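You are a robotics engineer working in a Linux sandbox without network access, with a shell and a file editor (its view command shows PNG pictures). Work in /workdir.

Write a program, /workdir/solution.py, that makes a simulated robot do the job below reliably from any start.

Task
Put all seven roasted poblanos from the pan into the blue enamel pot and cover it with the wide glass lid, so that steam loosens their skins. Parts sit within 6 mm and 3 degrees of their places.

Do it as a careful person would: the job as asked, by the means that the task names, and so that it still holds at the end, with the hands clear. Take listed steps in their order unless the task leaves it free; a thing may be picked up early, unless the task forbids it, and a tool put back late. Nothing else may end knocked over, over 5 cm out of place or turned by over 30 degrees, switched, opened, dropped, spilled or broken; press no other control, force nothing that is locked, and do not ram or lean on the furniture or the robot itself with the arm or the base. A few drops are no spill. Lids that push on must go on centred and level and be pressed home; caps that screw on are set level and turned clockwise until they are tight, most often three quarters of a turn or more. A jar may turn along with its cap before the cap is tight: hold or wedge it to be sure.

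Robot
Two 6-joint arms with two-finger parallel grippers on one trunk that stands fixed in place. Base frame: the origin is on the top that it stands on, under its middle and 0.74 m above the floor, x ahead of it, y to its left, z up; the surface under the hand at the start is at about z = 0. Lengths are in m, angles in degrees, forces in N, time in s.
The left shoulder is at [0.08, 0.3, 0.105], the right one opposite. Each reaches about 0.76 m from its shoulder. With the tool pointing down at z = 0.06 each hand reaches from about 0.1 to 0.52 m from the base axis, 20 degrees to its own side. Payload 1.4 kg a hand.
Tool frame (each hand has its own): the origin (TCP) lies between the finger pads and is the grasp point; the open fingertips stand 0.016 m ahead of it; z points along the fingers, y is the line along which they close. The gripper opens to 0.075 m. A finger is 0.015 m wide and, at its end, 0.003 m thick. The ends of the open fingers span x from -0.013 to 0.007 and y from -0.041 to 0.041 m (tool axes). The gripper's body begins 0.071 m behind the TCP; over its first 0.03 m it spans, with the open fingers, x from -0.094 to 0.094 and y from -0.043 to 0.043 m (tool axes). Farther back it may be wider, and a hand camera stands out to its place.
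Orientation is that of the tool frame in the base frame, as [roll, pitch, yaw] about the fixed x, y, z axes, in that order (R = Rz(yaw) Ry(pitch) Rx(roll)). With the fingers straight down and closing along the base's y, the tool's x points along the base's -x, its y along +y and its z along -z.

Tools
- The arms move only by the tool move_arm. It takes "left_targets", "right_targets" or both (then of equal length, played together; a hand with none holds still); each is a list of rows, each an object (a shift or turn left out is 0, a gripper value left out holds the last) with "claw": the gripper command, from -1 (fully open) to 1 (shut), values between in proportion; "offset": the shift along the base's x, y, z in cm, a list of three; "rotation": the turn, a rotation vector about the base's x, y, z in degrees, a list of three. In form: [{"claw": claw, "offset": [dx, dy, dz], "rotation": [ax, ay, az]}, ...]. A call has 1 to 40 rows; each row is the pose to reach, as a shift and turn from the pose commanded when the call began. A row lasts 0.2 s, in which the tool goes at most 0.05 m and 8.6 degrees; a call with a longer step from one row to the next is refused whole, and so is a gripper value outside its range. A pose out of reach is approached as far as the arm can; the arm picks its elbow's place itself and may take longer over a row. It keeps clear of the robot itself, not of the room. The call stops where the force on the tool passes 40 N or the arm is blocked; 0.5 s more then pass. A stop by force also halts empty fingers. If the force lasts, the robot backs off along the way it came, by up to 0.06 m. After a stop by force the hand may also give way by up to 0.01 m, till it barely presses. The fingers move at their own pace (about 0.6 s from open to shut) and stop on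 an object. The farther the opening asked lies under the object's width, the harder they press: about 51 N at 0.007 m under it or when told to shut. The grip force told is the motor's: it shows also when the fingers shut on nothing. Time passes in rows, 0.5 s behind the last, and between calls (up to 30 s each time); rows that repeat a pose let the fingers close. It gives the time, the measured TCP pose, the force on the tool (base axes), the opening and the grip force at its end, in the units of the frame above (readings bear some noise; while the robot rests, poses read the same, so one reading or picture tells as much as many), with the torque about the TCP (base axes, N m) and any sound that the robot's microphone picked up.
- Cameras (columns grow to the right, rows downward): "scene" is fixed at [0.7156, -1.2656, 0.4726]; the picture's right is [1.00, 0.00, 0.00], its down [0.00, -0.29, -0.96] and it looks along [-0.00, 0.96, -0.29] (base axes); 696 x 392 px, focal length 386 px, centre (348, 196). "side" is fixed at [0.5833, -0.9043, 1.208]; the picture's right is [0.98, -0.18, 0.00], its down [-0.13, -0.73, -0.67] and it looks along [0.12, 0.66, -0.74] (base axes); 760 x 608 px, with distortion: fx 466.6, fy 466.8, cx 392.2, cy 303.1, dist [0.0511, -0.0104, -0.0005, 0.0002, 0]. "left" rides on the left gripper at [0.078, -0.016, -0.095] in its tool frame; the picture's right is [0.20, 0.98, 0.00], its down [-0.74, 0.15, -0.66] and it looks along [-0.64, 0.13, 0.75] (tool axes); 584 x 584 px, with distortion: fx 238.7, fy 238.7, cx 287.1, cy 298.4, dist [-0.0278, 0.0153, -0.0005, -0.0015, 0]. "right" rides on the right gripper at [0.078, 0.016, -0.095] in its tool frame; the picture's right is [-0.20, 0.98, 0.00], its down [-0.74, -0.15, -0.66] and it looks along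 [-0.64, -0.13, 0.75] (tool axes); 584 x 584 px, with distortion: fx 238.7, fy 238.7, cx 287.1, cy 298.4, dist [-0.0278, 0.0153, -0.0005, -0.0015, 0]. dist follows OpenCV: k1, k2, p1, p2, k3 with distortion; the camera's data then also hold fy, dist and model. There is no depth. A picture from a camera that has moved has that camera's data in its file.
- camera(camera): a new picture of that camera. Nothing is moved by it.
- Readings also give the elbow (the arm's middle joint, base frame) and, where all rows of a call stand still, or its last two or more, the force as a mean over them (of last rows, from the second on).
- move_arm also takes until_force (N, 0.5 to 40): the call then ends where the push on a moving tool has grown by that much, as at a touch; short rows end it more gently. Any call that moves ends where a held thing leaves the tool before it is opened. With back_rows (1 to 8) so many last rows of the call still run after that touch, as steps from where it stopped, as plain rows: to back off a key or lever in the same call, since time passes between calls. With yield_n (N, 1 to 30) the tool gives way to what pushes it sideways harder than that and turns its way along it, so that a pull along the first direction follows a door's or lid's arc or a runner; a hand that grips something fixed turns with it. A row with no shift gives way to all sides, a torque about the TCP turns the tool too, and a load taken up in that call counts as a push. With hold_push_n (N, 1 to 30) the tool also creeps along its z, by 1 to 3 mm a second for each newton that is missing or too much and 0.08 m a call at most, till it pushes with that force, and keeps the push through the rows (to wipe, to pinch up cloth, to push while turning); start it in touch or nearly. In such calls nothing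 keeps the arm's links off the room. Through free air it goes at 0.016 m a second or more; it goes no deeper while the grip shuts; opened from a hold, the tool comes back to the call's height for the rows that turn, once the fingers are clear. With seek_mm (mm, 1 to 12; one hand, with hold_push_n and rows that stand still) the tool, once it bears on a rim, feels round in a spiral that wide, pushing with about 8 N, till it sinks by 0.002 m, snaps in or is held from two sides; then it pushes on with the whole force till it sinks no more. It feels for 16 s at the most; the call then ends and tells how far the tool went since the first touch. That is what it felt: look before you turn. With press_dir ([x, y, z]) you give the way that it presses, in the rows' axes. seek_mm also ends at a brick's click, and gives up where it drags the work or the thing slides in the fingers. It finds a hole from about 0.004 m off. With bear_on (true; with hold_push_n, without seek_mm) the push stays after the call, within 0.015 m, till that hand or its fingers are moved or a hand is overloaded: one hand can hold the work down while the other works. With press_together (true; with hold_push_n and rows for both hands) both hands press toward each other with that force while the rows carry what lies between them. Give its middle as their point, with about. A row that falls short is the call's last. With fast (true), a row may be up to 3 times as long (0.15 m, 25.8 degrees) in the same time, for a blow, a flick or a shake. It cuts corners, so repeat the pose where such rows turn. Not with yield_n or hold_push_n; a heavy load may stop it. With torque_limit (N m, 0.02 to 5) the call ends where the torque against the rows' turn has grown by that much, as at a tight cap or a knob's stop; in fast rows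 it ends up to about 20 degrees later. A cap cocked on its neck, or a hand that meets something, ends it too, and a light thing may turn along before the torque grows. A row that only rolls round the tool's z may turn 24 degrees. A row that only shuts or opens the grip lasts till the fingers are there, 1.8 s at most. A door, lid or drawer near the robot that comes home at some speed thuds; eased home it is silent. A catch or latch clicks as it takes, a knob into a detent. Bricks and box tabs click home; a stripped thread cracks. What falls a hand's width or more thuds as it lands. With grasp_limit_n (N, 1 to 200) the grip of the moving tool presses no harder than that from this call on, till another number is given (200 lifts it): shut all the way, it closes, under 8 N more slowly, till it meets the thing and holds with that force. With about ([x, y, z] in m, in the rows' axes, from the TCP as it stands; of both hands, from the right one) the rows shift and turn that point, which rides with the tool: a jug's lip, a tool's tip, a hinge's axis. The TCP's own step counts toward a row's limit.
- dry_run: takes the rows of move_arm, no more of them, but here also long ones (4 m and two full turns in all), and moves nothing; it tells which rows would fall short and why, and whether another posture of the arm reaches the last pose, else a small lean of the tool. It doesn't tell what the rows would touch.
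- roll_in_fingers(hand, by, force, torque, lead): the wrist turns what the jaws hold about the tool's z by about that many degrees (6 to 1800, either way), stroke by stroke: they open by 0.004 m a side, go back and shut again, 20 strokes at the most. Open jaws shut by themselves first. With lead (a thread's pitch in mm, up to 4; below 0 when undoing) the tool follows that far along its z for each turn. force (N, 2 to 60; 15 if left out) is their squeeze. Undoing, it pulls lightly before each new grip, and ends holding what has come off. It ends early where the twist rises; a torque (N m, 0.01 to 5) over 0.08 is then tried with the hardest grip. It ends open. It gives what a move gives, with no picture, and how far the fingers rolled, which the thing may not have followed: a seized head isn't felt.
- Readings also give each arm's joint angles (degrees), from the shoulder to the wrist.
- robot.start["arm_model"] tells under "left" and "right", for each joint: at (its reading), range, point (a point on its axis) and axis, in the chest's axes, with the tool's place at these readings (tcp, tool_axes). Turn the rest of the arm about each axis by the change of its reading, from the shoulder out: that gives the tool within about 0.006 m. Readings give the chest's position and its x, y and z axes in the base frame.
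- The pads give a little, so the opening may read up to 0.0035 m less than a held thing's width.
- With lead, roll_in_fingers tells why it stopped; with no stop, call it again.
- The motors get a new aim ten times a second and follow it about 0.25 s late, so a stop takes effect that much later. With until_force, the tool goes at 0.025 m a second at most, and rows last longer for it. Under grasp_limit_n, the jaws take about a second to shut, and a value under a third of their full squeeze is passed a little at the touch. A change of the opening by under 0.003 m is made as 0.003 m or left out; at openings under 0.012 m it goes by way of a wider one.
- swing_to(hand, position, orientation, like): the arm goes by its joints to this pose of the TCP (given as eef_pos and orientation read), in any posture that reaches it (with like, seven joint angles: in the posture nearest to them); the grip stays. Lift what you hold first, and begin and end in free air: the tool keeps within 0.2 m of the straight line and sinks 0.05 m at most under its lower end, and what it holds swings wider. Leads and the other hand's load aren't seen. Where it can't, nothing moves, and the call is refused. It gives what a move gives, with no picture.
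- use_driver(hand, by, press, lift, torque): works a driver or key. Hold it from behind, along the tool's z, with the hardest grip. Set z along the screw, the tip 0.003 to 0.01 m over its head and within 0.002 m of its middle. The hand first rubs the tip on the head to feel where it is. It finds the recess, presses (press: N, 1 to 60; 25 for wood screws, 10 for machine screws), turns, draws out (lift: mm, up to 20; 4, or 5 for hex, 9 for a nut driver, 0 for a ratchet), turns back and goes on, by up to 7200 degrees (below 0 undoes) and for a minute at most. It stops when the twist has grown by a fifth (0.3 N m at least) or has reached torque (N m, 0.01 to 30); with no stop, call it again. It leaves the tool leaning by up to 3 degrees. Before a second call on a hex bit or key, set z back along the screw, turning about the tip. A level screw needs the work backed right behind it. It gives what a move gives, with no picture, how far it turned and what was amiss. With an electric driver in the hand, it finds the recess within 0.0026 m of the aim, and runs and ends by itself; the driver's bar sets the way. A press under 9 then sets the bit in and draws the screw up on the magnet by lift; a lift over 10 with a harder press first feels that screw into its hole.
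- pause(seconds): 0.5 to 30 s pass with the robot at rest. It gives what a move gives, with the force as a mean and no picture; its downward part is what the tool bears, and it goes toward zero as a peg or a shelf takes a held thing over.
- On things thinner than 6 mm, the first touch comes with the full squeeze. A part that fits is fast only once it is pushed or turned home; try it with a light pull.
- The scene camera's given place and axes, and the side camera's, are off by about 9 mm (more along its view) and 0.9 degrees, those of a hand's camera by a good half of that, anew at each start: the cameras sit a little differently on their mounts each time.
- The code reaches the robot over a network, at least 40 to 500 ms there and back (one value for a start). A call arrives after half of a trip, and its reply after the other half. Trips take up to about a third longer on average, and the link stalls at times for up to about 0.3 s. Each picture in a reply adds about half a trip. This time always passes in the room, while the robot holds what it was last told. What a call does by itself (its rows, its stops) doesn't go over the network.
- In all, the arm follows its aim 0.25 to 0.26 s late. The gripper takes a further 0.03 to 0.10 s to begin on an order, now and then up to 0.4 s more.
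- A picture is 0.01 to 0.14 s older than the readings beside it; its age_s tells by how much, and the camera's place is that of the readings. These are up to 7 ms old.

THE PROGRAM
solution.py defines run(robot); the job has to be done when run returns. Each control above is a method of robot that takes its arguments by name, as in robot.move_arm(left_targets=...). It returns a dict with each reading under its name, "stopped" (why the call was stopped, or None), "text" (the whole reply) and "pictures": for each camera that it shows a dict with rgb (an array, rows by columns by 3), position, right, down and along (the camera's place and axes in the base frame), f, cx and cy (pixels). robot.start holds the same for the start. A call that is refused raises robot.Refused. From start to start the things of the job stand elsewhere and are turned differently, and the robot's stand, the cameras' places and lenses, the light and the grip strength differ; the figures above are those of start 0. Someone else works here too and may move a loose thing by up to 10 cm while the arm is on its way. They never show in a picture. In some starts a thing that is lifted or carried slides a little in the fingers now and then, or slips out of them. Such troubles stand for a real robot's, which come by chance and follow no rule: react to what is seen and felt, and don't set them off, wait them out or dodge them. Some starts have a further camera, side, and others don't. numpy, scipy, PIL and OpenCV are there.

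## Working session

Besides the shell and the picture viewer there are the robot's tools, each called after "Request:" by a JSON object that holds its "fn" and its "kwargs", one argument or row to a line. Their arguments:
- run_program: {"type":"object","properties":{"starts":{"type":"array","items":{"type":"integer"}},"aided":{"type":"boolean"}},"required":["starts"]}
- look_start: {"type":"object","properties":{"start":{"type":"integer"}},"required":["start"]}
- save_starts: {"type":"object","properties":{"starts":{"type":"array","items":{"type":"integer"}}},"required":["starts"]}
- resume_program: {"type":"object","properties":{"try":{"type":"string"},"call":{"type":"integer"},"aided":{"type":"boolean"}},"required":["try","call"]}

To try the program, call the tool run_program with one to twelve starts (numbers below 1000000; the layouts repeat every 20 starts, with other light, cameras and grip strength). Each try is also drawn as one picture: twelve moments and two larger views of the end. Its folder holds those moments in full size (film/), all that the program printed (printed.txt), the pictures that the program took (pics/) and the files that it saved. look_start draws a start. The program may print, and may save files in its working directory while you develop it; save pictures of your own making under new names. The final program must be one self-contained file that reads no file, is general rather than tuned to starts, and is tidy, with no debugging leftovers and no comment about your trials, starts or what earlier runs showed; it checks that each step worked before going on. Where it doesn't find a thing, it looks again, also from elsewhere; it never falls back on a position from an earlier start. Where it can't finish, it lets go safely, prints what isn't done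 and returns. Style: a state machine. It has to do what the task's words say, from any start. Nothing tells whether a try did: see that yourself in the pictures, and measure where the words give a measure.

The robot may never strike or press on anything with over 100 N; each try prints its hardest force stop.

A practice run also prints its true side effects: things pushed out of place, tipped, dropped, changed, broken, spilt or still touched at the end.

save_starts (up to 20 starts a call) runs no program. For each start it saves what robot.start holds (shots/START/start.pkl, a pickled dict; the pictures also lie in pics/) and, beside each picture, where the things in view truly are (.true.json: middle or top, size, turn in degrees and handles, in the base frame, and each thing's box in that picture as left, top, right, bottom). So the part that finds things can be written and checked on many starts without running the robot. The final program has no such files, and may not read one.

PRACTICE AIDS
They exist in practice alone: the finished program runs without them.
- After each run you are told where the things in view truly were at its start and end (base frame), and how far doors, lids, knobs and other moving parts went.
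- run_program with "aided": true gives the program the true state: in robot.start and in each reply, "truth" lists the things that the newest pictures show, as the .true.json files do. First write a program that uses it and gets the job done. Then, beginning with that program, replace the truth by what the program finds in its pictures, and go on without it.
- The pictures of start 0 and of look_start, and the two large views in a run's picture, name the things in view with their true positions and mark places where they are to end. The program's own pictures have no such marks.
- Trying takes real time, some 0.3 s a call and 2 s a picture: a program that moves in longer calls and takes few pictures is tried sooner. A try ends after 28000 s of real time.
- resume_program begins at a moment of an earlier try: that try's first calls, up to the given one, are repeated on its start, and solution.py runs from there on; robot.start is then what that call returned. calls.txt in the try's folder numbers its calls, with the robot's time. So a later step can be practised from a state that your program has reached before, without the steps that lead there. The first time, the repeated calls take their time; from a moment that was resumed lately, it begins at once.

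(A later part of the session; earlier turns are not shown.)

```bash
cd /workdir/dev && cat p6_job.py wrap.py lib.py build.sh sv.py
```

```text
# ---------------------------------------------------------------- planning round the pot

class Pot:
    """What is known of the pot: its place, its handles' direction and what lies in it."""

    def __init__(self, centre):
        self.centre, self.handles, self.contents = at_height(centre, 0), None, None

    def clearance(self, points, inside=False):
        """The least distance of points from the pot's wall and handles; `inside` allows its hollow."""
        offset = points - self.centre
        radius = apart(offset, [0, 0])
        beside = np.abs(radius - POT_RADIUS) if inside else radius - POT_RADIUS
        at_handle = True if self.handles is None else np.abs(offset @ heading(self.handles + np.pi / 2)) < 0.06
        beside = np.where(at_handle & (radius > POT_RADIUS), radius - HANDLE_REACH, beside)
        above = offset[..., 2] - POT_HEIGHT
        return np.where(above > 0, np.hypot(np.maximum(beside, 0), above), beside).min(-1)


def plan_grasp(arm, poblano, others, pot):
    """Tool axes for taking a poblano across its width, clear of the pot and the others; or None."""
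    hull = gripper_hull(OPEN_WIDTH)
    options = []
    for yaw in (poblano.angle, poblano.angle + np.pi):
        for along in np.radians([0, -12, 12, -24, 24, -34, 34]):
            for across in np.radians([0, -10, 10, -20, 20]):
                axes = leant(leant(fingers_down(yaw), along, yaw), across, yaw + np.pi / 2)
                points = poblano.centre + hull @ axes.T
                room = pot.clearance(points)
                low = points[points[:, 2] < POBLANO_TOP + 0.005]
                crowding = sum(max(0, 0.003 - other.distance(low).min()) for other in others)
                if room > 0.006:
                    options.append((abs(along) + 3 * abs(across) + 40 * max(0, 0.022 - room) + 30 * crowding, axes))
    best = (np.inf, None)
    for cost, axes in sorted(options, key=lambda option: option[0]):
        if cost >= best[0]:
            break
        joints = arm.chain.solve(poblano.centre, axes)
        if joints is not None:
            cost += 0.02 * abs(joints[5]) + 0.01 * abs(joints[5] - arm.joints[5]) + 2 * max(0, abs(joints[5]) - 1.85)
            best = min(best, (cost, axes), key=lambda option: option[0])
    return best[1]


def plan_release(arm, pot, held):
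    """Joint angles down into the pot, to a free spot if there is one and as low as is safe."""
    grid = square_grid([0, 0], POT_RADIUS, 0)
    patch = square_grid([0, 0], 0.068, 0)
    filled = np.maximum(pot.contents, 0)
    radius = apart(grid, [0, 0])
    wall = (radius > POT_RADIUS - 0.014).astype(np.float32)
    spots = []
    for roll in np.radians(np.arange(-100, 101, 20)):
        yaw = arm.chain.bearing(pot.centre) + roll
        fingers = (np.abs(patch @ heading(yaw)) < 0.018) & (np.abs(patch @ heading(yaw + np.pi / 2)) < 0.04)
        footprint = ((Poblano([0, 0, 0], yaw + held).distance(patch) < 0.004) | fingers).astype(np.float32)
        overlap = cv2.filter2D(filled, -1, footprint / footprint.sum(), borderType=cv2.BORDER_CONSTANT)
        cost = 30 * overlap - 20 * radius + 0.1 * abs(roll + arm.chain.bearing(pot.centre) - facing(arm.axes))
        cost[(cv2.filter2D(wall, -1, footprint, borderType=cv2.BORDER_REPLICATE) > 0.5)] = np.inf
        for _ in range(4):
            at = np.unravel_index(np.argmin(cost), cost.shape)
            spots.append((cost[at], pot.centre + grid[at], yaw, overlap[at]))
            cost[apart(grid, grid[at]) < 0.025] = np.inf
    hull = gripper_hull(arm.width + 0.016)
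    best = (np.inf, None)
    for cost, place, yaw, overlap in sorted(spots, key=lambda spot: spot[0]):
        if cost >= best[0]:
            break
        lowest = 0.028 if overlap < 0.02 else 0.06
        way = []
        for height in [TRAVEL_HEIGHT, 0.14, 0.1, 0.075, 0.06, 0.048, 0.038, 0.028]:
            joints = arm.chain.leaning(at_height(place, height), fingers_down(yaw)) if height >= lowest else None
            if joints is None:
                break
            tcp, axes = arm.chain.pose(joints)
            points = np.r_[tcp + hull @ axes.T, [tcp + 0.055 * axes[:, 0], tcp - 0.055 * axes[:, 0]]]
            if pot.clearance(points, inside=True) < 0.014 or points[:, 2].min() < PAN_FLOOR + 0.004:
                break
            way.append(joints)
            best = min(best, (cost + 50 * (height - 0.028), list(way)), key=lambda option: option[0])
    return best[1]


# ---------------------------------------------------------------- the job

class Job:
    """A state machine: each state does one step, checks it and names the next state."""

    RIGHT_AREAS = [(0.39, -0.28), (0.34, -0.12), (0.26, -0.3), (0.48, -0.2), (0.36, -0.42), (0.22, -0.1), (0.46, 0.0)]
    POT_AREAS = [(0.33, 0.05), (0.33, -0.1), (0.3, 0.2), (0.45, 0.0), (0.22, 0.0)]
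    LID_AREAS = [(0.4, 0.41), (0.35, 0.28), (0.3, 0.5), (0.45, 0.2), (0.3, 0.1)]
    MOST_VISITS = {"find_pot": 12, "survey": 30, "approach": 30, "find_lid": 10, "take_lid": 8, "seat_lid": 8}

    def __init__(self, robot):
        self.robot = robot
        self.left, self.right = Arm(robot, "left"), Arm(robot, "right")
        self.pot = self.lid = self.pot_seen = None
        self.waiting, self.target, self.grasp_axes = [], None, None
        self.delivered, self.covered = 0, False
        self.lost_at = None
        self.visits = {}

    def run(self):
        state = "raise_hands"
        while state:
            self.visits[state] = self.visits.get(state, 0) + 1
            if self.visits[state] > self.MOST_VISITS.get(state, 40):
                return self.give_up(f"too many tries to {state.replace('_', ' ')}")
            try:
                state = getattr(self, state)()
            except (OutOfReach, self.robot.Refused) as error:
                return self.give_up(error)

    # ------------------------------------------------------------ getting ready

    def raise_hands(self):
        for arm in (self.left, self.right):
            arm.move(*arm.ascent(0.23), pace=0.03, claw=-1)
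        self.left.move(self.lid_viewpoint(self.LID_AREAS[0]))
        self.left.calibrate()
        self.right.move(self.pot_viewpoint(self.POT_AREAS[0]))
        self.right.calibrate()
        return "find_pot"

    def pot_viewpoint(self, place):
        eye = at_height(place, 0.34) - 0.16 * heading(self.right.chain.bearing(place))
        return self.right.viewpoint(circle(place, 0.18, POT_HEIGHT), eye, 0.18)

    def find_pot(self):
        for place in ([self.pot.centre] if self.pot else []) + self.POT_AREAS:
            self.right.travel(self.pot_viewpoint(place))
            if self.note_pot(self.right.look()):
                if self.holds_poblano():
                    return "carry"
                return "survey"
        return self.give_up("the pot was not found")

    def note_pot(self, view, empty_handed=True):
        seen = find_pot(view, self.pot.centre if self.pot else None)
        if seen is None:
            return False
        self.pot = self.pot or Pot(seen.centre)
        handles = handle_direction(view, seen)
        if handles is not None:
            self.pot.handles = handles
        if empty_handed:
            self.pot.contents = pot_contents(view, seen)
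        self.pot.centre = at_height(self.right.level_by(seen).centre, 0)
        return True

    # ------------------------------------------------------------ the poblanos

    def holds_poblano(self):
        return 0.02 < self.right.width < 0.066

    def poblanos_in(self, view, centre, reach):
        view = view.without(pot_mask(view, Round([*self.pot.centre, 0, 0])))
        return [poblano for poblano in find_poblanos(view, centre, reach)
                if apart(poblano.centre, self.pot.centre) > POT_RADIUS]

    def survey(self):
        areas = ([self.lost_at] if self.lost_at is not None else []) + self.RIGHT_AREAS
        self.lost_at = None
        for place in areas:
            self.right.travel(self.right.viewpoint(circle(place, 0.17, POBLANO_MIDDLE), at_height(place, 0.34), 0.21))
            self.waiting = [poblano for poblano in self.poblanos_in(self.right.look(), place, 0.24)
                            if poblano.match > 0.6]
            if self.waiting:
                return "approach"
            if self.delivered >= POBLANOS:
                break
        return "find_lid"

    def approach(self):
        """Comes down over the next poblano in two stages, looking again at each."""
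        arm = self.right
        if not self.waiting:
            return "survey"
        target = max(self.waiting, key=lambda poblano: poblano.match)
        self.waiting.remove(target)
        others, distance, arriving = self.waiting, 0.085, True
        for _ in range(7):
            axes = plan_grasp(arm, target, others, self.pot)
            if axes is None:
                return "approach"
            hover = arm.reach(target.centre - distance * axes[:, 2], axes)
            if arriving or abs(hover[5] - arm.joints[5]) > 0.6:
                arm.travel(arm.reach(at_height(target.centre - distance * axes[:, 2], TRAVEL_HEIGHT - 0.015), axes), hover)
            else:
                arm.move(hover, pace=0.02)
            arriving = False
            others = self.poblanos_in(arm.look(), target.centre, 0.16)
            good = [poblano for poblano in others if poblano.match > 0.66]
            if not good:
                return "survey"
            seen = min(good, key=lambda poblano: apart(poblano.centre, target.centre))
            others.remove(seen)
            self.waiting = [poblano for poblano in self.waiting if apart(poblano.centre, seen.centre) > 0.035]
            shift, twist = apart(seen.centre, target.centre), abs(wrapped(seen.angle - target.angle, np.pi))
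            target = seen
            if distance < 0.05 and shift < 0.009 and twist < 0.2:
                self.target, self.grasp_axes = target, plan_grasp(arm, target, others, self.pot)
                return "approach" if self.grasp_axes is None else "grasp"
            distance = 0.047 if shift < 0.03 and twist < 0.4 else 0.085
        return "survey"

    def grasp(self):
        """Puts the fingertips lightly on the pan on both sides of the poblano and shuts them gently."""
        arm, centre, axes = self.right, self.target.centre, self.grasp_axes
        if arm.chain.solve(centre, axes) is None or abs(wrapped(facing(axes) - facing(arm.axes))) > 0.5:
            self.waiting.append(self.target)
            return "approach"
        floor = PAN_FLOOR - (gripper_hull(OPEN_WIDTH) @ axes[2]).min()
        arm.settle(arm.reach(at_height(centre, floor + 0.01), axes), 0.004, pace=0.012)
        for depth in (0.006, 0.012, 0.018):
            arm.move(arm.reach(at_height(centre, floor - depth), axes), pace=0.008, touching=True)
            if arm.tcp[2] > floor - depth + 0.004:
                break
        arm.relax()
        arm.grip(GENTLE_GRIP)
        if self.holds_poblano():
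            return "carry"
        return "recover"

    def over_pot(self, yaw):
        bearing = self.right.chain.bearing(self.pot.centre)
        roll = np.clip(wrapped(yaw - bearing), -1.6, 1.6)
        return self.right.reach(at_height(self.pot.centre - 0.045 * heading(bearing), TRAVEL_HEIGHT),
                                fingers_down(bearing + roll))

    def carry(self):
        arm = self.right
        for _ in range(3):
            expected = self.pot.centre
            arrived = arm.move(*arm.ascent(TRAVEL_HEIGHT), self.over_pot(facing(arm.axes)), pace=0.028)
            if not arrived or not self.holds_poblano():
                return "recover"
            if not self.note_pot(arm.look(laden=True), empty_handed=False):
                return "find_pot"
            if apart(expected, self.pot.centre) < 0.04:
                break
        return "release"

    def release(self):
        arm = self.right
        held = wrapped(self.target.angle - facing(self.grasp_axes))
        way = plan_release(arm, self.pot, held)
        if way is None:
            return self.give_up("no place in the pot is within reach")
        if not arm.move(*way, pace=0.025) or not self.holds_poblano():
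            return "recover"
        arm.set_fingers(arm.width + 0.016, GENTLE_GRIP, rows=4)
        arm.move(*way[-2::-1], pace=0.03)
        self.delivered += 1
        return "inspect_pot"

    def inspect_pot(self):
        arm = self.right
        arm.travel(self.over_pot(facing(arm.axes)), claw=-1, grasp_limit_n=FIRM_GRIP)
        return "approach" if self.note_pot(arm.look()) else "find_pot"

    def recover(self):
        """After a missed grip or a slip: opens, rises and looks where the poblano has gone."""
        arm = self.right
        arm.set_fingers(OPEN_WIDTH)
        self.lost_at = arm.tcp
        self.waiting = []
        return "inspect_pot"

    # ------------------------------------------------------------ the lid

    def lid_viewpoint(self, place):
        eye = at_height(place, 0.3) - 0.22 * heading(self.left.chain.bearing(place))
        return self.left.viewpoint(circle(place, 0.2, 0.02), eye, 0.16)

    def watch_pot(self):
        """Brings the right camera to where it sees the pot's foot, its rim and the space above."""
        for _ in range(3):
            centre = self.pot.centre
            points = np.r_[circle(centre, LID_RADIUS, 0.15), circle(centre, POT_RADIUS, 0)]
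            self.right.travel(self.right.viewpoint(points, at_height(centre, 0.33) - 0.32 * heading(1.4), 0.22))
            self.pot_seen = find_pot(self.right.look(), centre)
            if self.pot_seen is None:
                return False
            self.pot.centre = at_height(self.pot_seen.centre, 0)
            if apart(centre, self.pot.centre) < 0.04:
                break
        return True

    def find_lid(self):
        if self.pot_seen is None and not self.watch_pot():
            return "find_pot"
        for place in ([self.lid.centre] if self.lid else []) + self.LID_AREAS:
            self.left.travel(self.lid_viewpoint(place))
            lid = find_lid(self.left.look(), place, 0.3, 0.0)
            if lid:
                self.lid = self.left.level_by(lid) if lid.slant < 0.14 else lid
                return "take_lid"
        return self.give_up("the lid was not found")

    def lid_grip_axes(self):
        """Tool axes, for a level lid, with just the lean that lets the hand lift it and carry it over the pot."""
        chain, height = self.left.chain, POT_HEIGHT + KNOB_HEIGHT + 0.045
        places = [at_height(self.lid.centre, height), at_height(self.pot.centre, height)]
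        lean = max(np.arccos(-chain.pose(self.left.reach(place, fingers_down(chain.bearing(place))))[1][2, 2])
                   for place in places)
        bearing = chain.bearing(self.lid.centre)
        return leant(fingers_down(bearing), max(lean + 0.06, 0.3), bearing)

    def take_lid(self):
        arm = self.left
        upright = self.lid_grip_axes()
        distance = 0.1
        for _ in range(9):
            axes, knob = self.lid.tilt @ upright, self.lid.at(KNOB_HEIGHT + 0.002)
            arm.move(arm.reach(knob - distance * axes[:, 2], axes), pace=0.04 if distance > 0.05 else 0.012)
            lid = fit_lid(arm.look(), self.lid.values)
            if lid is None:
                return "find_lid"
            shift, self.lid = np.linalg.norm(lid.at(KNOB_HEIGHT + 0.002) - knob), lid
            if distance == 0 and np.linalg.norm(lid.at(KNOB_HEIGHT + 0.002) - arm.tcp) < 0.004:
                break
            if shift < 0.015:
                distance = 0.04 if distance > 0.05 else 0
        arm.grip(FIRM_GRIP)
        if not self.holds_lid():
            arm.set_fingers(OPEN_WIDTH)
            return "find_lid"
        self.lid_in_hand = arm.axes.T @ (self.lid.at(KNOB_HEIGHT) - arm.tcp), arm.axes.T @ self.lid.tilt
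        return "carry_lid"

    def holds_lid(self):
        return 0.02 < self.left.width < 0.046

    def held_lid(self):
        """Where the lid should be by the left arm's readings."""
        normal = self.left.axes @ self.lid_in_hand[1][:, 2]
        return Round([*(self.left.tcp + self.left.axes @ self.lid_in_hand[0] - KNOB_HEIGHT * normal),
                      *tilt_of(normal)])

    def lid_joints(self, foot):
        """Joints that hold the lid level with its foot at a place."""
        arm = self.left
        axes = turn(-np.r_[self.held_lid().values[3:], 0]) @ arm.axes
        axes = turn((arm.chain.bearing(foot) - facing(axes)) * UP) @ axes
        return arm.reach(foot + KNOB_HEIGHT * UP - axes @ self.lid_in_hand[0], axes)

    def carry_lid(self):
        arm = self.left
        height = POT_HEIGHT + 0.04
        lifted = arm.move(*arm.ascent(arm.tcp[2] + 0.04), pace=0.012)
        if not (lifted and arm.settle(self.lid_joints(at_height(self.lid.centre, height)), 0.008, pace=0.02)):
            return "lid_lost"
        if not self.watch_pot():
            return self.give_up("the pot was not found")
        if not arm.move(self.lid_joints(at_height(self.pot.centre, height)), pace=0.02) or not self.holds_lid():
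            return "lid_lost"
        self.frames_apart = np.zeros(5)
        return "seat_lid"

    def lid_over_pot(self, guess, knob=False):
        """The lid as the right camera sees it, relative to the pot; or None."""
        view = self.right.look()
        pot, lid = refit_pot_wall(view, self.pot_seen), fit_lid(view, guess, knob)
        if pot is None or lid is None:
            return None
        self.pot_seen, self.lid_seen = pot, lid
        return Round([*((lid.centre - pot.centre) @ pot.tilt), *tilt_of(lid.tilt[:, 2] @ pot.tilt)])

    def seat_lid(self):
        arm = self.left
        for _ in range(14):
            held = self.held_lid()
            lid = self.lid_over_pot(held.values + self.frames_apart)
            if lid is None or not self.holds_lid():
                return "lid_lost"
            self.frames_apart = self.lid_seen.values - held.values
            if is_seated(lid):
                return "let_go_of_lid"
            off, edge = apart(lid.centre, [0, 0]), lid.centre[2] - LID_RADIUS * lid.slant
            if off < 0.002 and lid.slant < 0.03 or edge < POT_HEIGHT + 0.001 and off < 0.007:
                height = SEAT_HEIGHT - 0.01
            else:
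                height = POT_HEIGHT + (0.012 if off < 0.03 and lid.slant < 0.1 else 0.03)
            level = turn(-np.r_[lid.values[3:], 0])
            goal = held.centre + level @ (arm.tcp - held.centre) + height * UP - lid.centre
            if not arm.move(arm.reach(goal, level @ arm.axes), pace=0.008, touching=height < POT_HEIGHT):
                return "lid_lost"
        return self.give_up("the lid does not go home")

    def let_go_of_lid(self):
        arm = self.left
        arm.sag = np.zeros(6)
        arm.relax()
        arm.set_fingers(OPEN_WIDTH)
        arm.move(arm.reach(arm.tcp - 0.06 * arm.axes[:, 2], arm.axes), pace=0.02)
        lid = self.lid_over_pot(self.lid_seen.values, knob=True)
        if lid is None or not is_seated(lid):
            return "lid_lost"
        self.covered = True
        return "clear_hands"

    def lid_lost(self):
        return self.give_up("the lid slipped")

    def clear_hands(self):
        self.left.move(self.lid_viewpoint(self.LID_AREAS[0]))
        return None

    def give_up(self, reason):
        print(f"Not done: {reason}.")
        return None


def tilt_of(normal):
    axis = np.cross(UP, normal)
    return (unit(axis) * np.arctan2(np.linalg.norm(axis), normal[2]))[:2]


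def is_seated(lid):
    return apart(lid.centre, [0, 0]) < 0.0052 and lid.centre[2] < SEAT_HEIGHT + 0.0035 and lid.slant < 0.026


def run(robot):
    Job(robot).run()


# ======== development logging ========
import pickle, traceback, time
np.set_printoptions(precision=4, suppress=True, linewidth=200)
_LOG = open('dev.log', 'w'); _N = [0]; _ST = ['']; _CALL = [0]; _TRUTH = [None]
def _l(*a): print(*a, file=_LOG, flush=True)
_look = Arm.look
def _look2(self, laden=False):
    v = _look(self, laden); _N[0] += 1
    d = dict(rgb=cv2.imencode('.png', v.rgb)[1], eye=v.eye, axes=v.axes, matrix=v.matrix, dist=v.dist, hidden=cv2.imencode('.png', v.hidden)[1], tcp=self.tcp, tool=self.axes, width=self.width, side=self.side, truth=_TRUTH[0], mount=self.mount, pot=None if _JOB.pot is None else _JOB.pot.centre)
    pickle.dump(d, open('v%03d_%s.pkl' % (_N[0], _ST[0]), 'wb')); _l('   look', _N[0], self.side)
    return v
Arm.look = _look2
_move = Arm.move
def _move2(self, *goals, **kw):
    ok = _move(self, *goals, **kw); g = self.chain.pose(goals[-1])
    _l('   move', self.side[0], 'ok' if ok else 'STOP', 'goal', g[0].round(3), 'err', ((self.tcp - g[0]) * 1000).round(1), 'lean %.0f roll %.0f' % (np.degrees(np.arccos(-g[1][2, 2])), np.degrees(goals[-1][5])), 'w', self.width, 'F', _F.get(self.side), 'call', _CALL[0])
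    return ok
Arm.move = _move2
def _spy(name, show):
    f = globals()[name]
    def g(*a, **k):
        r = f(*a, **k); _l('     ', name, None if r is None else show(r)); return r
    globals()[name] = g
_rs = lambda r: (r.values.round(4), round(float(r.support), 2))
for _n in ('find_pot', 'fit_lid', 'refit_pot_wall'): _spy(_n, _rs)
_spy('handle_direction', lambda a: round(np.degrees(a)))
_spy('find_poblanos', lambda F: ' '.join('(%.3f %.3f %.0f m%.2f s%.1f)' % (*p.centre[:2], np.degrees(p.angle), p.match, p.seen) for p in F))
_lop = Job.lid_over_pot
def _lop2(self, *a, **k):
    r = _lop(self, *a, **k); _l('      REL', None if r is None else ((r.centre * 1000).round(1), np.degrees(r.values[3:]).round(1)), [(t['centre'], t['tilt']) for t in _TRUTH[0] or [] if 'lid' in t['name'] or 'pot' in t['name']]); return r
Job.lid_over_pot = _lop2
_F = {}
class _Robot:
    def __init__(s, r): s.r = r; s.start = r.start; s.Refused = r.Refused
    def __getattr__(s, n):
        def f(**k):
            _CALL[0] += 1; rep = getattr(s.r, n)(**k)
            if rep.get('truth') is not None and n == 'camera': _TRUTH[0] = rep['truth']
            for h in ('left', 'right'):
                if h + '_ft_force' in rep: _F[h] = rep[h + '_ft_force']
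            if rep.get('stopped'): _l('   STOPPED', rep['stopped'], 'call', _CALL[0]); print('stop:', _ST[0], rep['stopped'][:70])
            for line in rep.get('text', '').split('\n'):
                if 'sound' in line or 'heard' in line: _l('   SOUND', line)
            if 'clock' in rep: _F['t'] = rep['clock']
            return rep
        return f
def _state(name):
    f = getattr(Job, name)
    def g(self):
        _ST[0] = name; _l('STATE', name, 't', _F.get('t'), 'call', _CALL[0], 'skewR', np.degrees(self.right.chain.skew).round(1), round(self.right.chain.rise, 4), 'w', self.right.width)
        return f(self)
    setattr(Job, name, g)
for _n in ('raise_hands find_pot survey approach grasp carry release inspect_pot recover find_lid take_lid carry_lid seat_lid let_go_of_lid lid_lost clear_hands check_cover set_lid_down').split():
    if hasattr(Job, _n): _state(_n)
def run(robot):
    global _JOB
    _JOB = Job(_Robot(robot))
    try: _JOB.run()
    except Exception: traceback.print_exc(file=_LOG); print(traceback.format_exc()[-600:])
    print({k: v for k, v in _JOB.visits.items() if k in ('survey', 'approach', 'recover', 'find_pot', 'find_lid', 'take_lid', 'lid_lost')}, 'in', _JOB.delivered, 'covered', _JOB.covered, 't', _F.get('t'))
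    _LOG.flush()
import pickle,time,glob,os,sys
exec(open('/workdir/dev/final.py').read())
np.set_printoptions(precision=4,suppress=True,linewidth=200)
def load(run,n):
    f=glob.glob(f'/workdir/runs/{run}*/v{n:03d}_*.pkl')[0] if isinstance(n,int) else n
    d=pickle.load(open(f,'rb')); v=View(cv2.imdecode(d['rgb'],1),d['eye'],d['axes'],d['matrix'],d['dist'],cv2.imdecode(d['hidden'],0)); v.d=d; v.name=f.split('/')[-2]+' '+f.split('/')[-1][1:-4]
    return v
def views(run,state=''): return [load(run,f) for f in sorted(glob.glob(f'/workdir/runs/{run}*/v*_{state}*.pkl'))]
def T(v,name): return [t for t in v.d['truth'] or [] if name in t['name']]
def pic(v,s=.8,rows=400,mask=True):
    im=v.rgb[:rows,:,::-1].copy()
    if mask: cv2.drawContours(im,cv2.findContours(v.hidden[:rows].copy(),cv2.RETR_LIST,cv2.CHAIN_APPROX_NONE)[0],-1,(255,0,255),1)
    im=cv2.resize(im,None,fx=s,fy=s,interpolation=cv2.INTER_AREA if s<1 else cv2.INTER_CUBIC); cv2.putText(im,v.name,(3,13),0,.45,(0,255,255),1); return im
def dots(im,px,s=.8,col=(0,0,255)):
    for u in px:
        if abs(u).max()<2000: cv2.circle(im,(int(((u[0]+.5)*s-.5)*16),int(((u[1]+.5)*s-.5)*16)),12,col,-1,cv2.LINE_AA,4)
    return im
def sheet(ims,n,name='v'):
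    ims=list(ims)
    while len(ims)%n: ims.append(ims[0]*0)
    cv2.imwrite(f'/workdir/dev/{name}.png',np.vstack([np.hstack(ims[i:i+n]) for i in range(0,len(ims),n)]))
#!/bin/bash
cd /workdir/dev; cat p0_const.py p1_geom.py p2_fit.py p3_shapes.py p4_find.py p5_arm.py p6_job.py > final.py
if [ "$1" = final ]; then cp final.py ../solution.py; else cat final.py wrap.py > ../solution.py; fi
python -m py_compile ../solution.py && python -m pyflakes final.py 2>/dev/null; true
exec(open('/workdir/dev/lib.py').read())
# sv.py run:n,n,n run:n ... 
ims=[]
for a in sys.argv[1:]:
    r,ns=a.split(':'); ims+=[pic(load(r,int(n))) for n in ns.split(',')]
sheet(ims,min(4,len(ims)))
```

```bash
cd /workdir/dev && ./build.sh && ls /workdir/runs
```

```text
002_start5
003_start5
004_start5
005_start0
005_start1
005_start10
005_start12
005_start17
005_start3
005_start4
005_start9
006_start3
```

Request:
{"fn": "run_program", "kwargs": {
  "starts": [0,1,2,6,7,8],
  "aided": true
}}

```text
start 0: the program ran to its end; ended at 324 s after 159 calls; force stops 0; side effects: none; picture: runs/007_start0/film.png
truly, at the start (base frame, m): blue enamel pot middle [0.348, -0.022, 0.055], turned 166.0 degrees; roasted poblano middle [0.492, -0.303, 0.021], turned -157.0 degrees; roasted poblano middle [0.416, -0.286, 0.021], turned 11.0 degrees; roasted poblano middle [0.336, -0.298, 0.021], turned -160.0 degrees; roasted poblano middle [0.257, -0.295, 0.021], turned -170.0 degrees; roasted poblano middle [0.456, -0.429, 0.021], turned 26.0 degrees; roasted poblano middle [0.369, -0.441, 0.021], turned -171.0 degrees; roasted poblano middle [0.286, -0.423, 0.021], turned 21.0 degrees; wide glass lid middle [0.373, 0.321, 0.03], turned 94.0 degrees; mill spindle middle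 [0.255, -0.598, 0.098], turned 90.0 degrees; spindle block middle [0.255, -0.62, 0.019], turned 90.0 degrees; crank washer middle [0.255, -0.648, 0.039], turned 90.0 degrees; clay dish middle [0.11, -0.605, 0.019], turned 90.0 degrees; nylon bush middle [0.195, -0.702, 0.012], turned 90.0 degrees; roasting pan middle [0.373, -0.364, 0.007], turned 88.0 degrees; wing nut middle [0.275, -0.75, 0.01], turned -170.0 degrees
truly, at the end (base frame, m): blue enamel pot middle [0.348, -0.022, 0.055], turned 166.0 degrees; roasted poblano middle [0.444, 0.026, 0.025], turned -152.0 degrees; roasted poblano middle [0.375, 0.051, 0.021], turned 76.0 degrees; roasted poblano middle [0.34, -0.109, 0.021], turned -113.0 degrees; roasted poblano middle [0.406, -0.041, 0.021], turned -95.0 degrees; roasted poblano middle [0.294, 0.035, 0.031], turned -3.0 degrees; roasted poblano middle [0.277, -0.039, 0.021], turned -118.0 degrees; roasted poblano middle [0.357, 0.005, 0.026], turned -87.0 degrees; wide glass lid middle [0.348, -0.024, 0.132], turned 41.0 degrees; roasting pan middle [0.374, -0.364, 0.007], turned 88.0 degrees; mill spindle middle [0.255, -0.598, 0.098], turned 90.0 degrees
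{'find_pot': 1, 'survey': 2, 'approach': 8, 'find_lid': 1, 'take_lid': 1} in 7 covered True t 323.9

start 1: the program ran to its end; ended at 624 s after 272 calls; force stops 0; side effects: none; picture: runs/007_start1/film.png
truly, at the start (base frame, m): blue enamel pot middle [0.4, 0.13, 0.055], turned 165.0 degrees; roasted poblano middle [0.536, -0.136, 0.021], turned -155.0 degrees; roasted poblano middle [0.459, -0.121, 0.021], turned 13.0 degrees; roasted poblano middle [0.379, -0.136, 0.021], turned -158.0 degrees; roasted poblano middle [0.3, -0.136, 0.021], turned -168.0 degrees; roasted poblano middle [0.504, -0.262, 0.021], turned 28.0 degrees; roasted poblano middle [0.417, -0.278, 0.021], turned -169.0 degrees; roasted poblano middle [0.334, -0.263, 0.021], turned 23.0 degrees; wide glass lid middle [0.427, 0.466, 0.03], turned 90.0 degrees; roasting pan middle [0.419, -0.2, 0.007], turned 90.0 degrees; mill spindle middle [0.305, -0.448, 0.098], turned 90.0 degrees; spindle block middle [0.305, -0.47, 0.019], turned 90.0 degrees; clay dish middle [0.16, -0.455, 0.019], turned 90.0 degrees; nylon bush middle [0.245, -0.552, 0.012], turned 90.0 degrees; feed worm middle [0.255, -0.615, 0.017], turned 90.0 degrees; crank grip middle [0.193, -0.64, 0.021], turned 90.0 degrees
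truly, at the end (base frame, m): blue enamel pot middle [0.399, 0.131, 0.055], turned 165.0 degrees; roasted poblano middle [0.409, 0.195, 0.043], turned 114.0 degrees; roasted poblano middle [0.485, 0.153, 0.024], turned -103.0 degrees; roasted poblano middle [0.377, 0.246, 0.025], turned -88.0 degrees; roasted poblano middle [0.376, 0.06, 0.021], turned -103.0 degrees; roasted poblano middle [0.474, 0.205, 0.021], turned 30.0 degrees; roasted poblano middle [0.327, 0.179, 0.021], turned 171.0 degrees; roasted poblano middle [0.342, 0.107, 0.025], turned -101.0 degrees; wide glass lid middle [0.399, 0.128, 0.132], turned 38.0 degrees; roasting pan middle [0.419, -0.2, 0.007], turned 90.0 degrees; mill spindle middle [0.305, -0.448, 0.098], turned 90.0 degrees; spindle block middle [0.305, -0.47, 0.019], turned 90.0 degrees; clay dish middle [0.16, -0.455, 0.019], turned 90.0 degrees
stop: carry stopped in row 5 (right hand): the held thing left the tool; the comma
stop: carry stopped in row 5 (right hand): the held thing left the tool; the comma
stop: carry stopped in row 5 (right hand): the held thing left the tool; the comma
stop: carry stopped in row 9 (right hand): the held thing left the tool; the comma
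stop: carry stopped in row 5 (right hand): the held thing left the tool; the comma
stop: release stopped in row 20 (right hand): the held thing left the tool; the comm
{'find_pot': 1, 'survey': 7, 'approach': 20, 'recover': 6, 'find_lid': 1, 'take_lid': 1} in 6 covered True t 623.6

start 2: the program ran to its end; ended at 336 s after 160 calls; force stops 0; side effects: none; picture: runs/007_start2/film.png
truly, at the start (base frame, m): blue enamel pot middle [0.35, -0.02, 0.055], turned 165.0 degrees; roasted poblano middle [0.492, -0.3, 0.021], turned -157.0 degrees; roasted poblano middle [0.416, -0.282, 0.021], turned 11.0 degrees; roasted poblano middle [0.336, -0.295, 0.021], turned -160.0 degrees; roasted poblano middle [0.257, -0.293, 0.021], turned -170.0 degrees; roasted poblano middle [0.456, -0.425, 0.021], turned 26.0 degrees; roasted poblano middle [0.369, -0.438, 0.021], turned -171.0 degrees; roasted poblano middle [0.287, -0.42, 0.021], turned 21.0 degrees; wide glass lid middle [0.37, 0.327, 0.03], turned 90.0 degrees; roasting pan middle [0.374, -0.361, 0.007], turned 88.0 degrees; mill spindle middle [0.255, -0.598, 0.098], turned 90.0 degrees; spindle block middle [0.255, -0.62, 0.019], turned 90.0 degrees; slotted divider middle [0.319, 0.27, -0.31], turned 90.0 degrees; slotted divider middle [0.283, 0.27, -0.31], turned 90.0 degrees; clay dish middle [0.11, -0.605, 0.019], turned 90.0 degrees; corn husk tamale middle [0.301, -0.152, -0.284], turned 90.0 degrees
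truly, at the end (base frame, m): blue enamel pot middle [0.35, -0.02, 0.055], turned 165.0 degrees; roasted poblano middle [0.327, -0.036, 0.025], turned -68.0 degrees; roasted poblano middle [0.272, -0.049, 0.021], turned 47.0 degrees; roasted poblano middle [0.423, 0.072, 0.025], turned -136.0 degrees; roasted poblano middle [0.44, -0.002, 0.021], turned -132.0 degrees; roasted poblano middle [0.343, 0.068, 0.021], turned 110.0 degrees; roasted poblano middle [0.364, 0.008, 0.021], turned 75.0 degrees; roasted poblano middle [0.388, -0.072, 0.021], turned -54.0 degrees; wide glass lid middle [0.349, -0.021, 0.132], turned 35.0 degrees; roasting pan middle [0.374, -0.36, 0.007], turned 88.0 degrees; mill spindle middle [0.255, -0.598, 0.098], turned 90.0 degrees
{'find_pot': 1, 'survey': 2, 'approach': 8, 'find_lid': 1, 'take_lid': 1} in 7 covered True t 335.6

start 6: the program ran to its end; ended at 470 s after 207 calls; force stops 0; side effects: none; picture: runs/007_start6/film.png
truly, at the start (base frame, m): blue enamel pot middle [0.35, 0.08, 0.055], turned 165.0 degrees; roasted poblano middle [0.487, -0.186, 0.021], turned -156.0 degrees; roasted poblano middle [0.411, -0.17, 0.021], turned 13.0 degrees; roasted poblano middle [0.331, -0.186, 0.021], turned -159.0 degrees; roasted poblano middle [0.251, -0.185, 0.021], turned -169.0 degrees; roasted poblano middle [0.455, -0.312, 0.021], turned 28.0 degrees; roasted poblano middle [0.368, -0.327, 0.021], turned -170.0 degrees; roasted poblano middle [0.285, -0.312, 0.021], turned 23.0 degrees; wide glass lid middle [0.37, 0.419, 0.03], turned 91.0 degrees; roasting pan middle [0.37, -0.25, 0.007], turned 90.0 degrees; mill spindle middle [0.255, -0.498, 0.098], turned 90.0 degrees; spindle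 block middle [0.255, -0.52, 0.019], turned 90.0 degrees; crank washer middle [0.255, -0.548, 0.039], turned 90.0 degrees; clay dish middle [0.11, -0.505, 0.019], turned 90.0 degrees; feed worm middle [0.205, -0.665, 0.017], turned 90.0 degrees; slotted divider middle [0.319, 0.37, -0.31], turned 90.0 degrees
truly, at the end (base frame, m): blue enamel pot middle [0.351, 0.08, 0.055], turned 165.0 degrees; roasted poblano middle [0.416, 0.098, 0.021], turned -58.0 degrees; roasted poblano middle [0.372, 0.05, 0.02], turned 18.0 degrees; roasted poblano middle [0.357, 0.008, 0.021], turned -120.0 degrees; roasted poblano middle [0.463, 0.051, 0.025], turned 158.0 degrees; roasted poblano middle [0.332, 0.13, 0.028], turned -30.0 degrees; roasted poblano middle [0.401, 0.164, 0.021], turned -97.0 degrees; roasted poblano middle [0.276, 0.054, 0.021], turned 57.0 degrees; wide glass lid middle [0.351, 0.079, 0.132], turned 32.0 degrees; roasting pan middle [0.37, -0.25, 0.007], turned 90.0 degrees; mill spindle middle [0.255, -0.498, 0.098], turned 90.0 degrees
stop: carry stopped in row 6 (right hand): the held thing left the tool; the comma
stop: carry stopped in row 7 (right hand): the held thing left the tool; the comma
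stop: release stopped in row 16 (right hand): the held thing left the tool; the comm
{'find_pot': 1, 'survey': 6, 'approach': 14, 'recover': 3, 'find_lid': 1, 'take_lid': 1} in 6 covered True t 470.2

start 7: the program ran to its end; ended at 603 s after 306 calls; force stops 0; side effects: none; picture: runs/007_start7/film.png
truly, at the start (base frame, m): blue enamel pot middle [0.4, 0.13, 0.055], turned 165.0 degrees; roasted poblano middle [0.547, -0.141, 0.021], turned -156.0 degrees; roasted poblano middle [0.471, -0.124, 0.021], turned 12.0 degrees; roasted poblano middle [0.391, -0.138, 0.021], turned -159.0 degrees; roasted poblano middle [0.311, -0.137, 0.021], turned -169.0 degrees; roasted poblano middle [0.513, -0.267, 0.021], turned 27.0 degrees; roasted poblano middle [0.426, -0.28, 0.021], turned -170.0 degrees; roasted poblano middle [0.344, -0.264, 0.021], turned 22.0 degrees; wide glass lid middle [0.444, 0.472, 0.03], turned 95.0 degrees; roasting pan middle [0.429, -0.203, 0.007], turned 89.0 degrees; mill spindle middle [0.305, -0.448, 0.098], turned 90.0 degrees; spindle block middle [0.305, -0.47, 0.019], turned 90.0 degrees; crank washer middle [0.305, -0.498, 0.039], turned 90.0 degrees; clay dish middle [0.16, -0.455, 0.019], turned 90.0 degrees; nylon bush middle [0.245, -0.552, 0.012], turned 90.0 degrees; wing nut middle [0.325, -0.6, 0.01], turned -170.0 degrees
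truly, at the end (base frame, m): blue enamel pot middle [0.402, 0.13, 0.055], turned 166.0 degrees; roasted poblano middle [0.425, 0.146, 0.021], turned -141.0 degrees; roasted poblano middle [0.402, 0.06, 0.026], turned -155.0 degrees; roasted poblano middle [0.466, 0.086, 0.021], turned 180.0 degrees; roasted poblano middle [0.391, 0.232, 0.021], turned -90.0 degrees; roasted poblano middle [0.361, 0.158, 0.021], turned -129.0 degrees; roasted poblano middle [0.334, 0.108, 0.021], turned -153.0 degrees; roasted poblano middle [0.477, 0.186, 0.021], turned 54.0 degrees; wide glass lid middle [0.444, 0.472, 0.03], turned 95.0 degrees; mill spindle middle [0.305, -0.448, 0.098], turned 90.0 degrees; clay dish middle [0.16, -0.455, 0.019], turned 90.0 degrees; spindle block middle [0.305, -0.47, 0.019], turned 90.0 degrees; crank washer middle [0.305, -0.498, 0.039], turned 90.0 degrees; roasting pan middle [0.429, -0.203, 0.007], turned 89.0 degrees; nylon bush middle [0.245, -0.552, 0.012], turned 90.0 degrees; bearing bridge middle [0.05, -0.54, 0.007], turned 90.0 degrees
stop: release stopped in row 40 (right hand): the held thing left the tool; the comm
Not done: too many tries to approach.
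{'find_pot': 1, 'survey': 23, 'approach': 31, 'recover': 1} in 6 covered False t 602.9

start 8: the program ran to its end; ended at 374 s after 198 calls; force stops 0; side effects: none; picture: runs/007_start8/film.png
truly, at the start (base frame, m): blue enamel pot middle [0.35, 0.08, 0.055], turned 165.0 degrees; roasted poblano middle [0.494, -0.198, 0.021], turned -156.0 degrees; roasted poblano middle [0.417, -0.183, 0.021], turned 13.0 degrees; roasted poblano middle [0.337, -0.198, 0.021], turned -159.0 degrees; roasted poblano middle [0.258, -0.198, 0.021], turned -169.0 degrees; roasted poblano middle [0.461, -0.325, 0.021], turned 28.0 degrees; roasted poblano middle [0.374, -0.34, 0.021], turned -170.0 degrees; roasted poblano middle [0.292, -0.325, 0.021], turned 23.0 degrees; wide glass lid middle [0.368, 0.433, 0.03], turned 91.0 degrees; roasting pan middle [0.377, -0.262, 0.007], turned 90.0 degrees; mill spindle middle [0.255, -0.498, 0.098], turned 90.0 degrees; spindle block middle [0.255, -0.52, 0.019], turned 90.0 degrees; clay dish middle [0.11, -0.505, 0.019], turned 90.0 degrees; nylon bush middle [0.195, -0.602, 0.012], turned 90.0 degrees; corn husk tamale middle [0.301, 0.152, -0.284], turned 90.0 degrees; feed worm middle [0.205, -0.665, 0.017], turned 90.0 degrees
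truly, at the end (base frame, m): blue enamel pot middle [0.35, 0.08, 0.055], turned 165.0 degrees; roasted poblano middle [0.435, 0.046, 0.021], turned 38.0 degrees; roasted poblano middle [0.379, 0.011, 0.021], turned 0.0 degrees; roasted poblano middle [0.307, 0.127, 0.021], turned -86.0 degrees; roasted poblano middle [0.428, 0.135, 0.021], turned -100.0 degrees; roasted poblano middle [0.381, 0.105, 0.027], turned -13.0 degrees; roasted poblano middle [0.28, 0.034, 0.021], turned -126.0 degrees; roasted poblano middle [0.351, 0.173, 0.024], turned -16.0 degrees; wide glass lid middle [0.35, 0.08, 0.132], turned 32.0 degrees; roasting pan middle [0.377, -0.262, 0.007], turned 90.0 degrees; mill spindle middle [0.255, -0.498, 0.098], turned 90.0 degrees
stop: carry stopped in row 4 (right hand): the held thing left the tool; the comma
stop: carry stopped in row 5 (right hand): the held thing left the tool; the comma
{'find_pot': 1, 'survey': 5, 'approach': 13, 'recover': 2, 'find_lid': 1, 'take_lid': 1} in 7 covered True t 373.6
```

```bash
cd /workdir/runs && grep -n -B12 -A3 STOPPED 007_start1/dev.log | cut -c1-210 | head -120
```

```text
59-STATE approach t 90.5 call 37 skewR [ 3.  -1.4  3. ] -0.0093 w 0.0744
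60-   move r ok goal [ 0.32  -0.264  0.105] err [ 1.9 -0.3 -0.6] lean 0 roll -80 w 0.0744 F [-1.0, 1.2, 1.7] call 38
61-   look 14 right
62-      find_poblanos (0.336 -0.264 90 m0.90 s1.0) (0.414 -0.282 265 m0.86 s1.0) (0.300 -0.156 260 m0.84 s1.0) (0.374 -0.156 275 m0.73 s0.9)
63-   move r ok goal [ 0.336 -0.264  0.067] err [-0.5 -0.9 -0.3] lean 0 roll -76 w 0.0744 F [1.2, 0.8, 2.0] call 40
64-   look 15 right
65-      find_poblanos (0.336 -0.264 90 m0.89 s1.0) (0.374 -0.158 270 m0.78 s1.0) (0.412 -0.284 260 m0.77 s1.0) (0.302 -0.160 260 m0.65 s0.8)
66-STATE grasp t 97.3 call 41 skewR [ 3.  -1.4  3. ] -0.0093 w 0.0744
67-   move r ok goal [ 0.336 -0.264  0.03 ] err [-0.8  0.5  0.7] lean 0 roll -76 w 0.0744 F [-0.2, -1.5, 2.4] call 42
68-   move r ok goal [ 0.336 -0.264  0.014] err [ 0.1 -0.5  0.5] lean 0 roll -76 w 0.0744 F [-0.4, 1.4, 2.8] call 43
69-   move r ok goal [ 0.336 -0.264  0.008] err [-0.   1.   6.1] lean 0 roll -76 w 0.0744 F [0.7, 1.2, 9.3] call 44
70-STATE carry t 110.8 call 47 skewR [ 3.  -1.4  3. ] -0.0093 w 0.0459
71:   STOPPED stopped in row 5 (right hand): the held thing left the tool; the commanded pose is now the measured one call 48
72-   move r STOP goal [0.368 0.105 0.185] err [ -30.9 -368.3  -90.1] lean 28 roll -37 w 0.03 F [-0.7, -1.0, -2.2] call 48
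73-STATE recover t 113.0 call 48 skewR [ 3.  -1.4  3. ] -0.0093 w 0.03
74-STATE inspect_pot t 114.7 call 49 skewR [ 3.  -1.4  3. ] -0.0093 w 0.075
--
109-   move r ok goal [ 0.322 -0.268  0.105] err [ 0.7  1.3 -1.9] lean 0 roll -70 w 0.0747 F [0.6, 1.2, 1.7] call 71
110-   look 22 right
111-      find_poblanos (0.331 -0.258 85 m0.93 s1.0) (0.409 -0.282 265 m0.82 s1.0) (0.371 -0.154 275 m0.79 s1.0)
112-   move r ok goal [ 0.332 -0.258  0.067] err [-0.6 -0.4  0.2] lean 0 roll -68 w 0.0747 F [0.4, -0.8, 1.8] call 73
113-   look 23 right
114-      find_poblanos (0.333 -0.256 85 m0.91 s1.0) (0.369 -0.156 270 m0.80 s1.0) (0.409 -0.280 265 m0.75 s0.9)
115-STATE grasp t 168.5 call 74 skewR [ 3.  -2.7  2.4] -0.0123 w 0.0747
116-   move r ok goal [ 0.334 -0.256  0.03 ] err [-0.1  0.4  0.1] lean 0 roll -68 w 0.0747 F [0.1, -1.0, 2.3] call 75
117-   move r ok goal [ 0.334 -0.256  0.014] err [0.3 0.5 0.7] lean 0 roll -68 w 0.0747 F [-0.1, 0.2, 2.6] call 76
118-   move r ok goal [ 0.334 -0.256  0.008] err [-0.3  0.4  3.3] lean 0 roll -68 w 0.0747 F [0.0, -0.1, 4.8] call 77
119-   move r ok goal [ 0.334 -0.256  0.002] err [-0.3  0.7  8.9] lean 0 roll -68 w 0.0747 F [0.9, 0.0, 11.0] call 78
120-STATE carry t 183.5 call 81 skewR [ 3.  -2.7  2.4] -0.0123 w 0.0459
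121:   STOPPED stopped in row 5 (right hand): the held thing left the tool; the commanded pose is now the measured one call 82
122-   move r STOP goal [0.372 0.11  0.185] err [ -39.9 -368.3  -82.2] lean 30 roll -31 w 0.0291 F [0.9, -0.2, -1.0] call 82
123-STATE recover t 185.8 call 82 skewR [ 3.  -2.7  2.4] -0.0123 w 0.0291
124-STATE inspect_pot t 187.7 call 83 skewR [ 3.  -2.7  2.4] -0.0123 w 0.075
--
135-   move r ok goal [ 0.316 -0.242  0.105] err [ 2.   0.1 -5.1] lean 0 roll -60 w 0.075 F [-0.2, 1.4, 1.6] call 88
136-   look 26 right
137-      find_poblanos (0.330 -0.248 80 m0.94 s1.0) (0.408 -0.278 265 m0.84 s1.0) (0.370 -0.152 275 m0.83 s1.0)
138-   move r ok goal [ 0.33  -0.248  0.067] err [-1.  -0.1  0.5] lean 0 roll -62 w 0.075 F [-0.8, 0.2, 1.6] call 90
139-   look 27 right
140-      find_poblanos (0.332 -0.248 80 m0.87 s1.0) (0.372 -0.154 275 m0.79 s1.0) (0.408 -0.278 270 m0.77 s0.9)
141-STATE grasp t 204.3 call 91 skewR [ 3.  -2.7  2.6] -0.0128 w 0.075
142-   move r ok goal [ 0.332 -0.248  0.03 ] err [0.7 0.9 0.3] lean 0 roll -62 w 0.075 F [0.0, 1.6, 1.8] call 92
143-   move r ok goal [ 0.332 -0.248  0.014] err [ 0.8 -0.9  1.1] lean 0 roll -62 w 0.075 F [-0.4, 1.8, 2.1] call 93
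144-   move r ok goal [ 0.332 -0.248  0.008] err [-1.7  0.3  2.4] lean 0 roll -62 w 0.075 F [1.2, 0.1, 4.9] call 94
145-   move r ok goal [ 0.332 -0.248  0.002] err [-1.5 -0.5  8.1] lean 0 roll -62 w 0.075 F [1.0, 1.2, 11.2] call 95
146-STATE carry t 219.4 call 98 skewR [ 3.  -2.7  2.6] -0.0128 w 0.0462
147:   STOPPED stopped in row 5 (right hand): the held thing left the tool; the commanded pose is now the measured one call 99
148-   move r STOP goal [0.373 0.106 0.185] err [ -43.8 -357.2  -92.5] lean 30 roll -27 w 0.0261 F [-1.1, -1.5, -2.1] call 99
149-STATE recover t 221.8 call 99 skewR [ 3.  -2.7  2.6] -0.0128 w 0.0261
150-STATE inspect_pot t 223.7 call 100 skewR [ 3.  -2.7  2.6] -0.0128 w 0.075
--
161-   move r ok goal [ 0.315 -0.237  0.105] err [-0.2 -0.7 -0.8] lean 0 roll -54 w 0.075 F [0.5, 1.2, 2.4] call 105
162-   look 30 right
163-      find_poblanos (0.327 -0.241 75 m0.92 s1.0) (0.407 -0.277 265 m0.82 s1.0) (0.369 -0.151 275 m0.80 s1.0) (0.435 -0.115 50 m0.41 s0.7)
164-   move r ok goal [ 0.327 -0.241  0.067] err [-0.5  0.   0.5] lean 0 roll -56 w 0.075 F [-1.3, 0.6, 2.1] call 107
165-   look 31 right
166-      find_poblanos (0.329 -0.243 75 m0.86 s1.0) (0.369 -0.155 275 m0.77 s1.0) (0.407 -0.275 275 m0.76 s0.9) (0.433 -0.123 50 m0.41 s0.7)
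167-STATE grasp t 239.9 call 108 skewR [ 2.9 -2.6  2.7] -0.0131 w 0.075
168-   move r ok goal [ 0.33  -0.243  0.03 ] err [ 1.   1.  -0.8] lean 0 roll -56 w 0.075 F [-0.8, 0.9, 1.3] call 109
169-   move r ok goal [ 0.33  -0.243  0.014] err [ 0.5 -0.2 -0.2] lean 0 roll -56 w 0.075 F [-0.2, 0.6, 2.1] call 110
170-   move r ok goal [ 0.33  -0.243  0.008] err [-0.5 -0.7  2.3] lean 0 roll -56 w 0.075 F [0.7, 1.4, 6.7] call 111
171-   move r ok goal [ 0.33  -0.243  0.002] err [-0.6 -0.5  8. ] lean 0 roll -56 w 0.075 F [1.8, 2.3, 11.6] call 112
172-STATE carry t 255.6 call 115 skewR [ 2.9 -2.6  2.7] -0.0131 w 0.0453
173:   STOPPED stopped in row 9 (right hand): the held thing left the tool; the commanded pose is now the measured one call 116
174-   move r STOP goal [0.373 0.106 0.185] err [ -32.3 -332.1    5.9] lean 30 roll -23 w 0.0222 F [0.6, 0.9, -0.4] call 116
175-STATE recover t 259.1 call 116 skewR [ 2.9 -2.6  2.7] -0.0131 w 0.0222
176-STATE inspect_pot t 260.9 call 117 skewR [ 2.9 -2.6  2.7] -0.0131 w 0.075
--
285-   move r ok goal [ 0.449 -0.119  0.105] err [ 1.2 -0.3  1.1] lean 3 roll -52 w 0.075 F [-0.3, 0.6, 0.3] call 192
286-   look 50 right
287-      find_poblanos (0.459 -0.113 85 m0.87 s1.0)
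288-   move r ok goal [ 0.458 -0.123  0.066] err [-0.3  0.9 -2.4] lean 12 roll -62 w 0.075 F [6.5, 3.2, 1.8] call 194
289-   look 51 right
290-      find_poblanos (0.463 -0.111 85 m0.88 s1.0)
291-STATE grasp t 440.9 call 195 skewR [ 2.7 -2.2  3.1] -0.0138 w 0.075
292-   move r ok goal [ 0.463 -0.111  0.031] err [-3.   0.6 -0.7] lean 12 roll -60 w 0.075 F [-0.5, -1.5, 1.4] call 196
293-   move r ok goal [ 0.463 -0.111  0.015] err [ 2.2 -0.2  2.2] lean 12 roll -60 w 0.075 F [-0.3, -0.1, 1.6] call 197
294-   move r ok goal [ 0.463 -0.111  0.009] err [0.6 1.1 2.1] lean 12 roll -60 w 0.075 F [1.8, 1.1, 4.7] call 198
295-   move r ok goal [ 0.463 -0.111  0.003] err [0.4 1.4 7.8] lean 12 roll -60 w 0.075 F [5.1, 2.5, 9.1] call 199
296-STATE carry t 456.2 call 202 skewR [ 2.7 -2.2  3.1] -0.0138 w 0.0489
297:   STOPPED stopped in row 5 (right hand): the held thing left the tool; the commanded pose is now the measured one call 203
298-   move r STOP goal [0.375 0.105 0.185] err [  89.1 -216.   -66.7] lean 30 roll -32 w 0.0201 F [3.2, 1.9, 1.7] call 203
299-STATE recover t 459.4 call 203 skewR [ 2.7 -2.2  3.1] -0.0138 w 0.0201
300-STATE inspect_pot t 461.3 call 204 skewR [ 2.7 -2.2  3.1] -0.0138 w 0.075
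--
316-      find_poblanos (0.461 -0.109 85 m0.89 s1.0)
317-STATE grasp t 483.4 call 212 skewR [ 2.7 -2.2  3.2] -0.0139 w 0.075
318-   move r ok goal [ 0.461 -0.109  0.031] err [0.5 0.6 1.2] lean 12 roll -60 w 0.075 F [-0.3, -0.7, 0.9] call 213
319-   move r ok goal [ 0.461 -0.109  0.015] err [-0.   0.4  1.2] lean 12 roll -60 w 0.075 F [1.5, -0.8, 2.3] call 214
320-   move r ok goal [ 0.461 -0.109  0.009] err [-0.5  0.3  1.8] lean 12 roll -60 w 0.0747 F [0.9, -0.4, 3.5] call 215
321-   move r ok goal [ 0.461 -0.109  0.003] err [-0.5  0.4  7.5] lean 12 roll -60 w 0.0747 F [3.6, 2.2, 8.5] call 216
322-STATE carry t 498.5 call 219 skewR [ 2.7 -2.2  3.2] -0.0139 w 0.0462
323-   move r ok goal [0.374 0.107 0.185] err [-2.9 -2.7 -9.9] lean 30 roll -32 w 0.0459 F [-1.7, -5.1, -3.0] call 220
324-   look 56 right
325-      find_pot (array([ 0.401 ,  0.1433,  0.0009, -0.0006, -0.0023]), 0.83)
326-      handle_direction -14
327-STATE release t 503.3 call 221 skewR [ 2.7 -2.2  3.2] -0.0141 w 0.0459
328:   STOPPED stopped in row 20 (right hand): the held thing left the tool; the commanded pose is now the measured one call 222
329-   SOUND heard: thud
330-   move r STOP goal [0.471 0.137 0.06 ] err [ 1.2 -1.6 62.5] lean 23 roll -104 w 0.0261 F [-1.4, -2.6, -1.3] call 222
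331-STATE recover t 510.4 call 222 skewR [ 2.7 -2.2  3.2] -0.0141 w 0.0261
```

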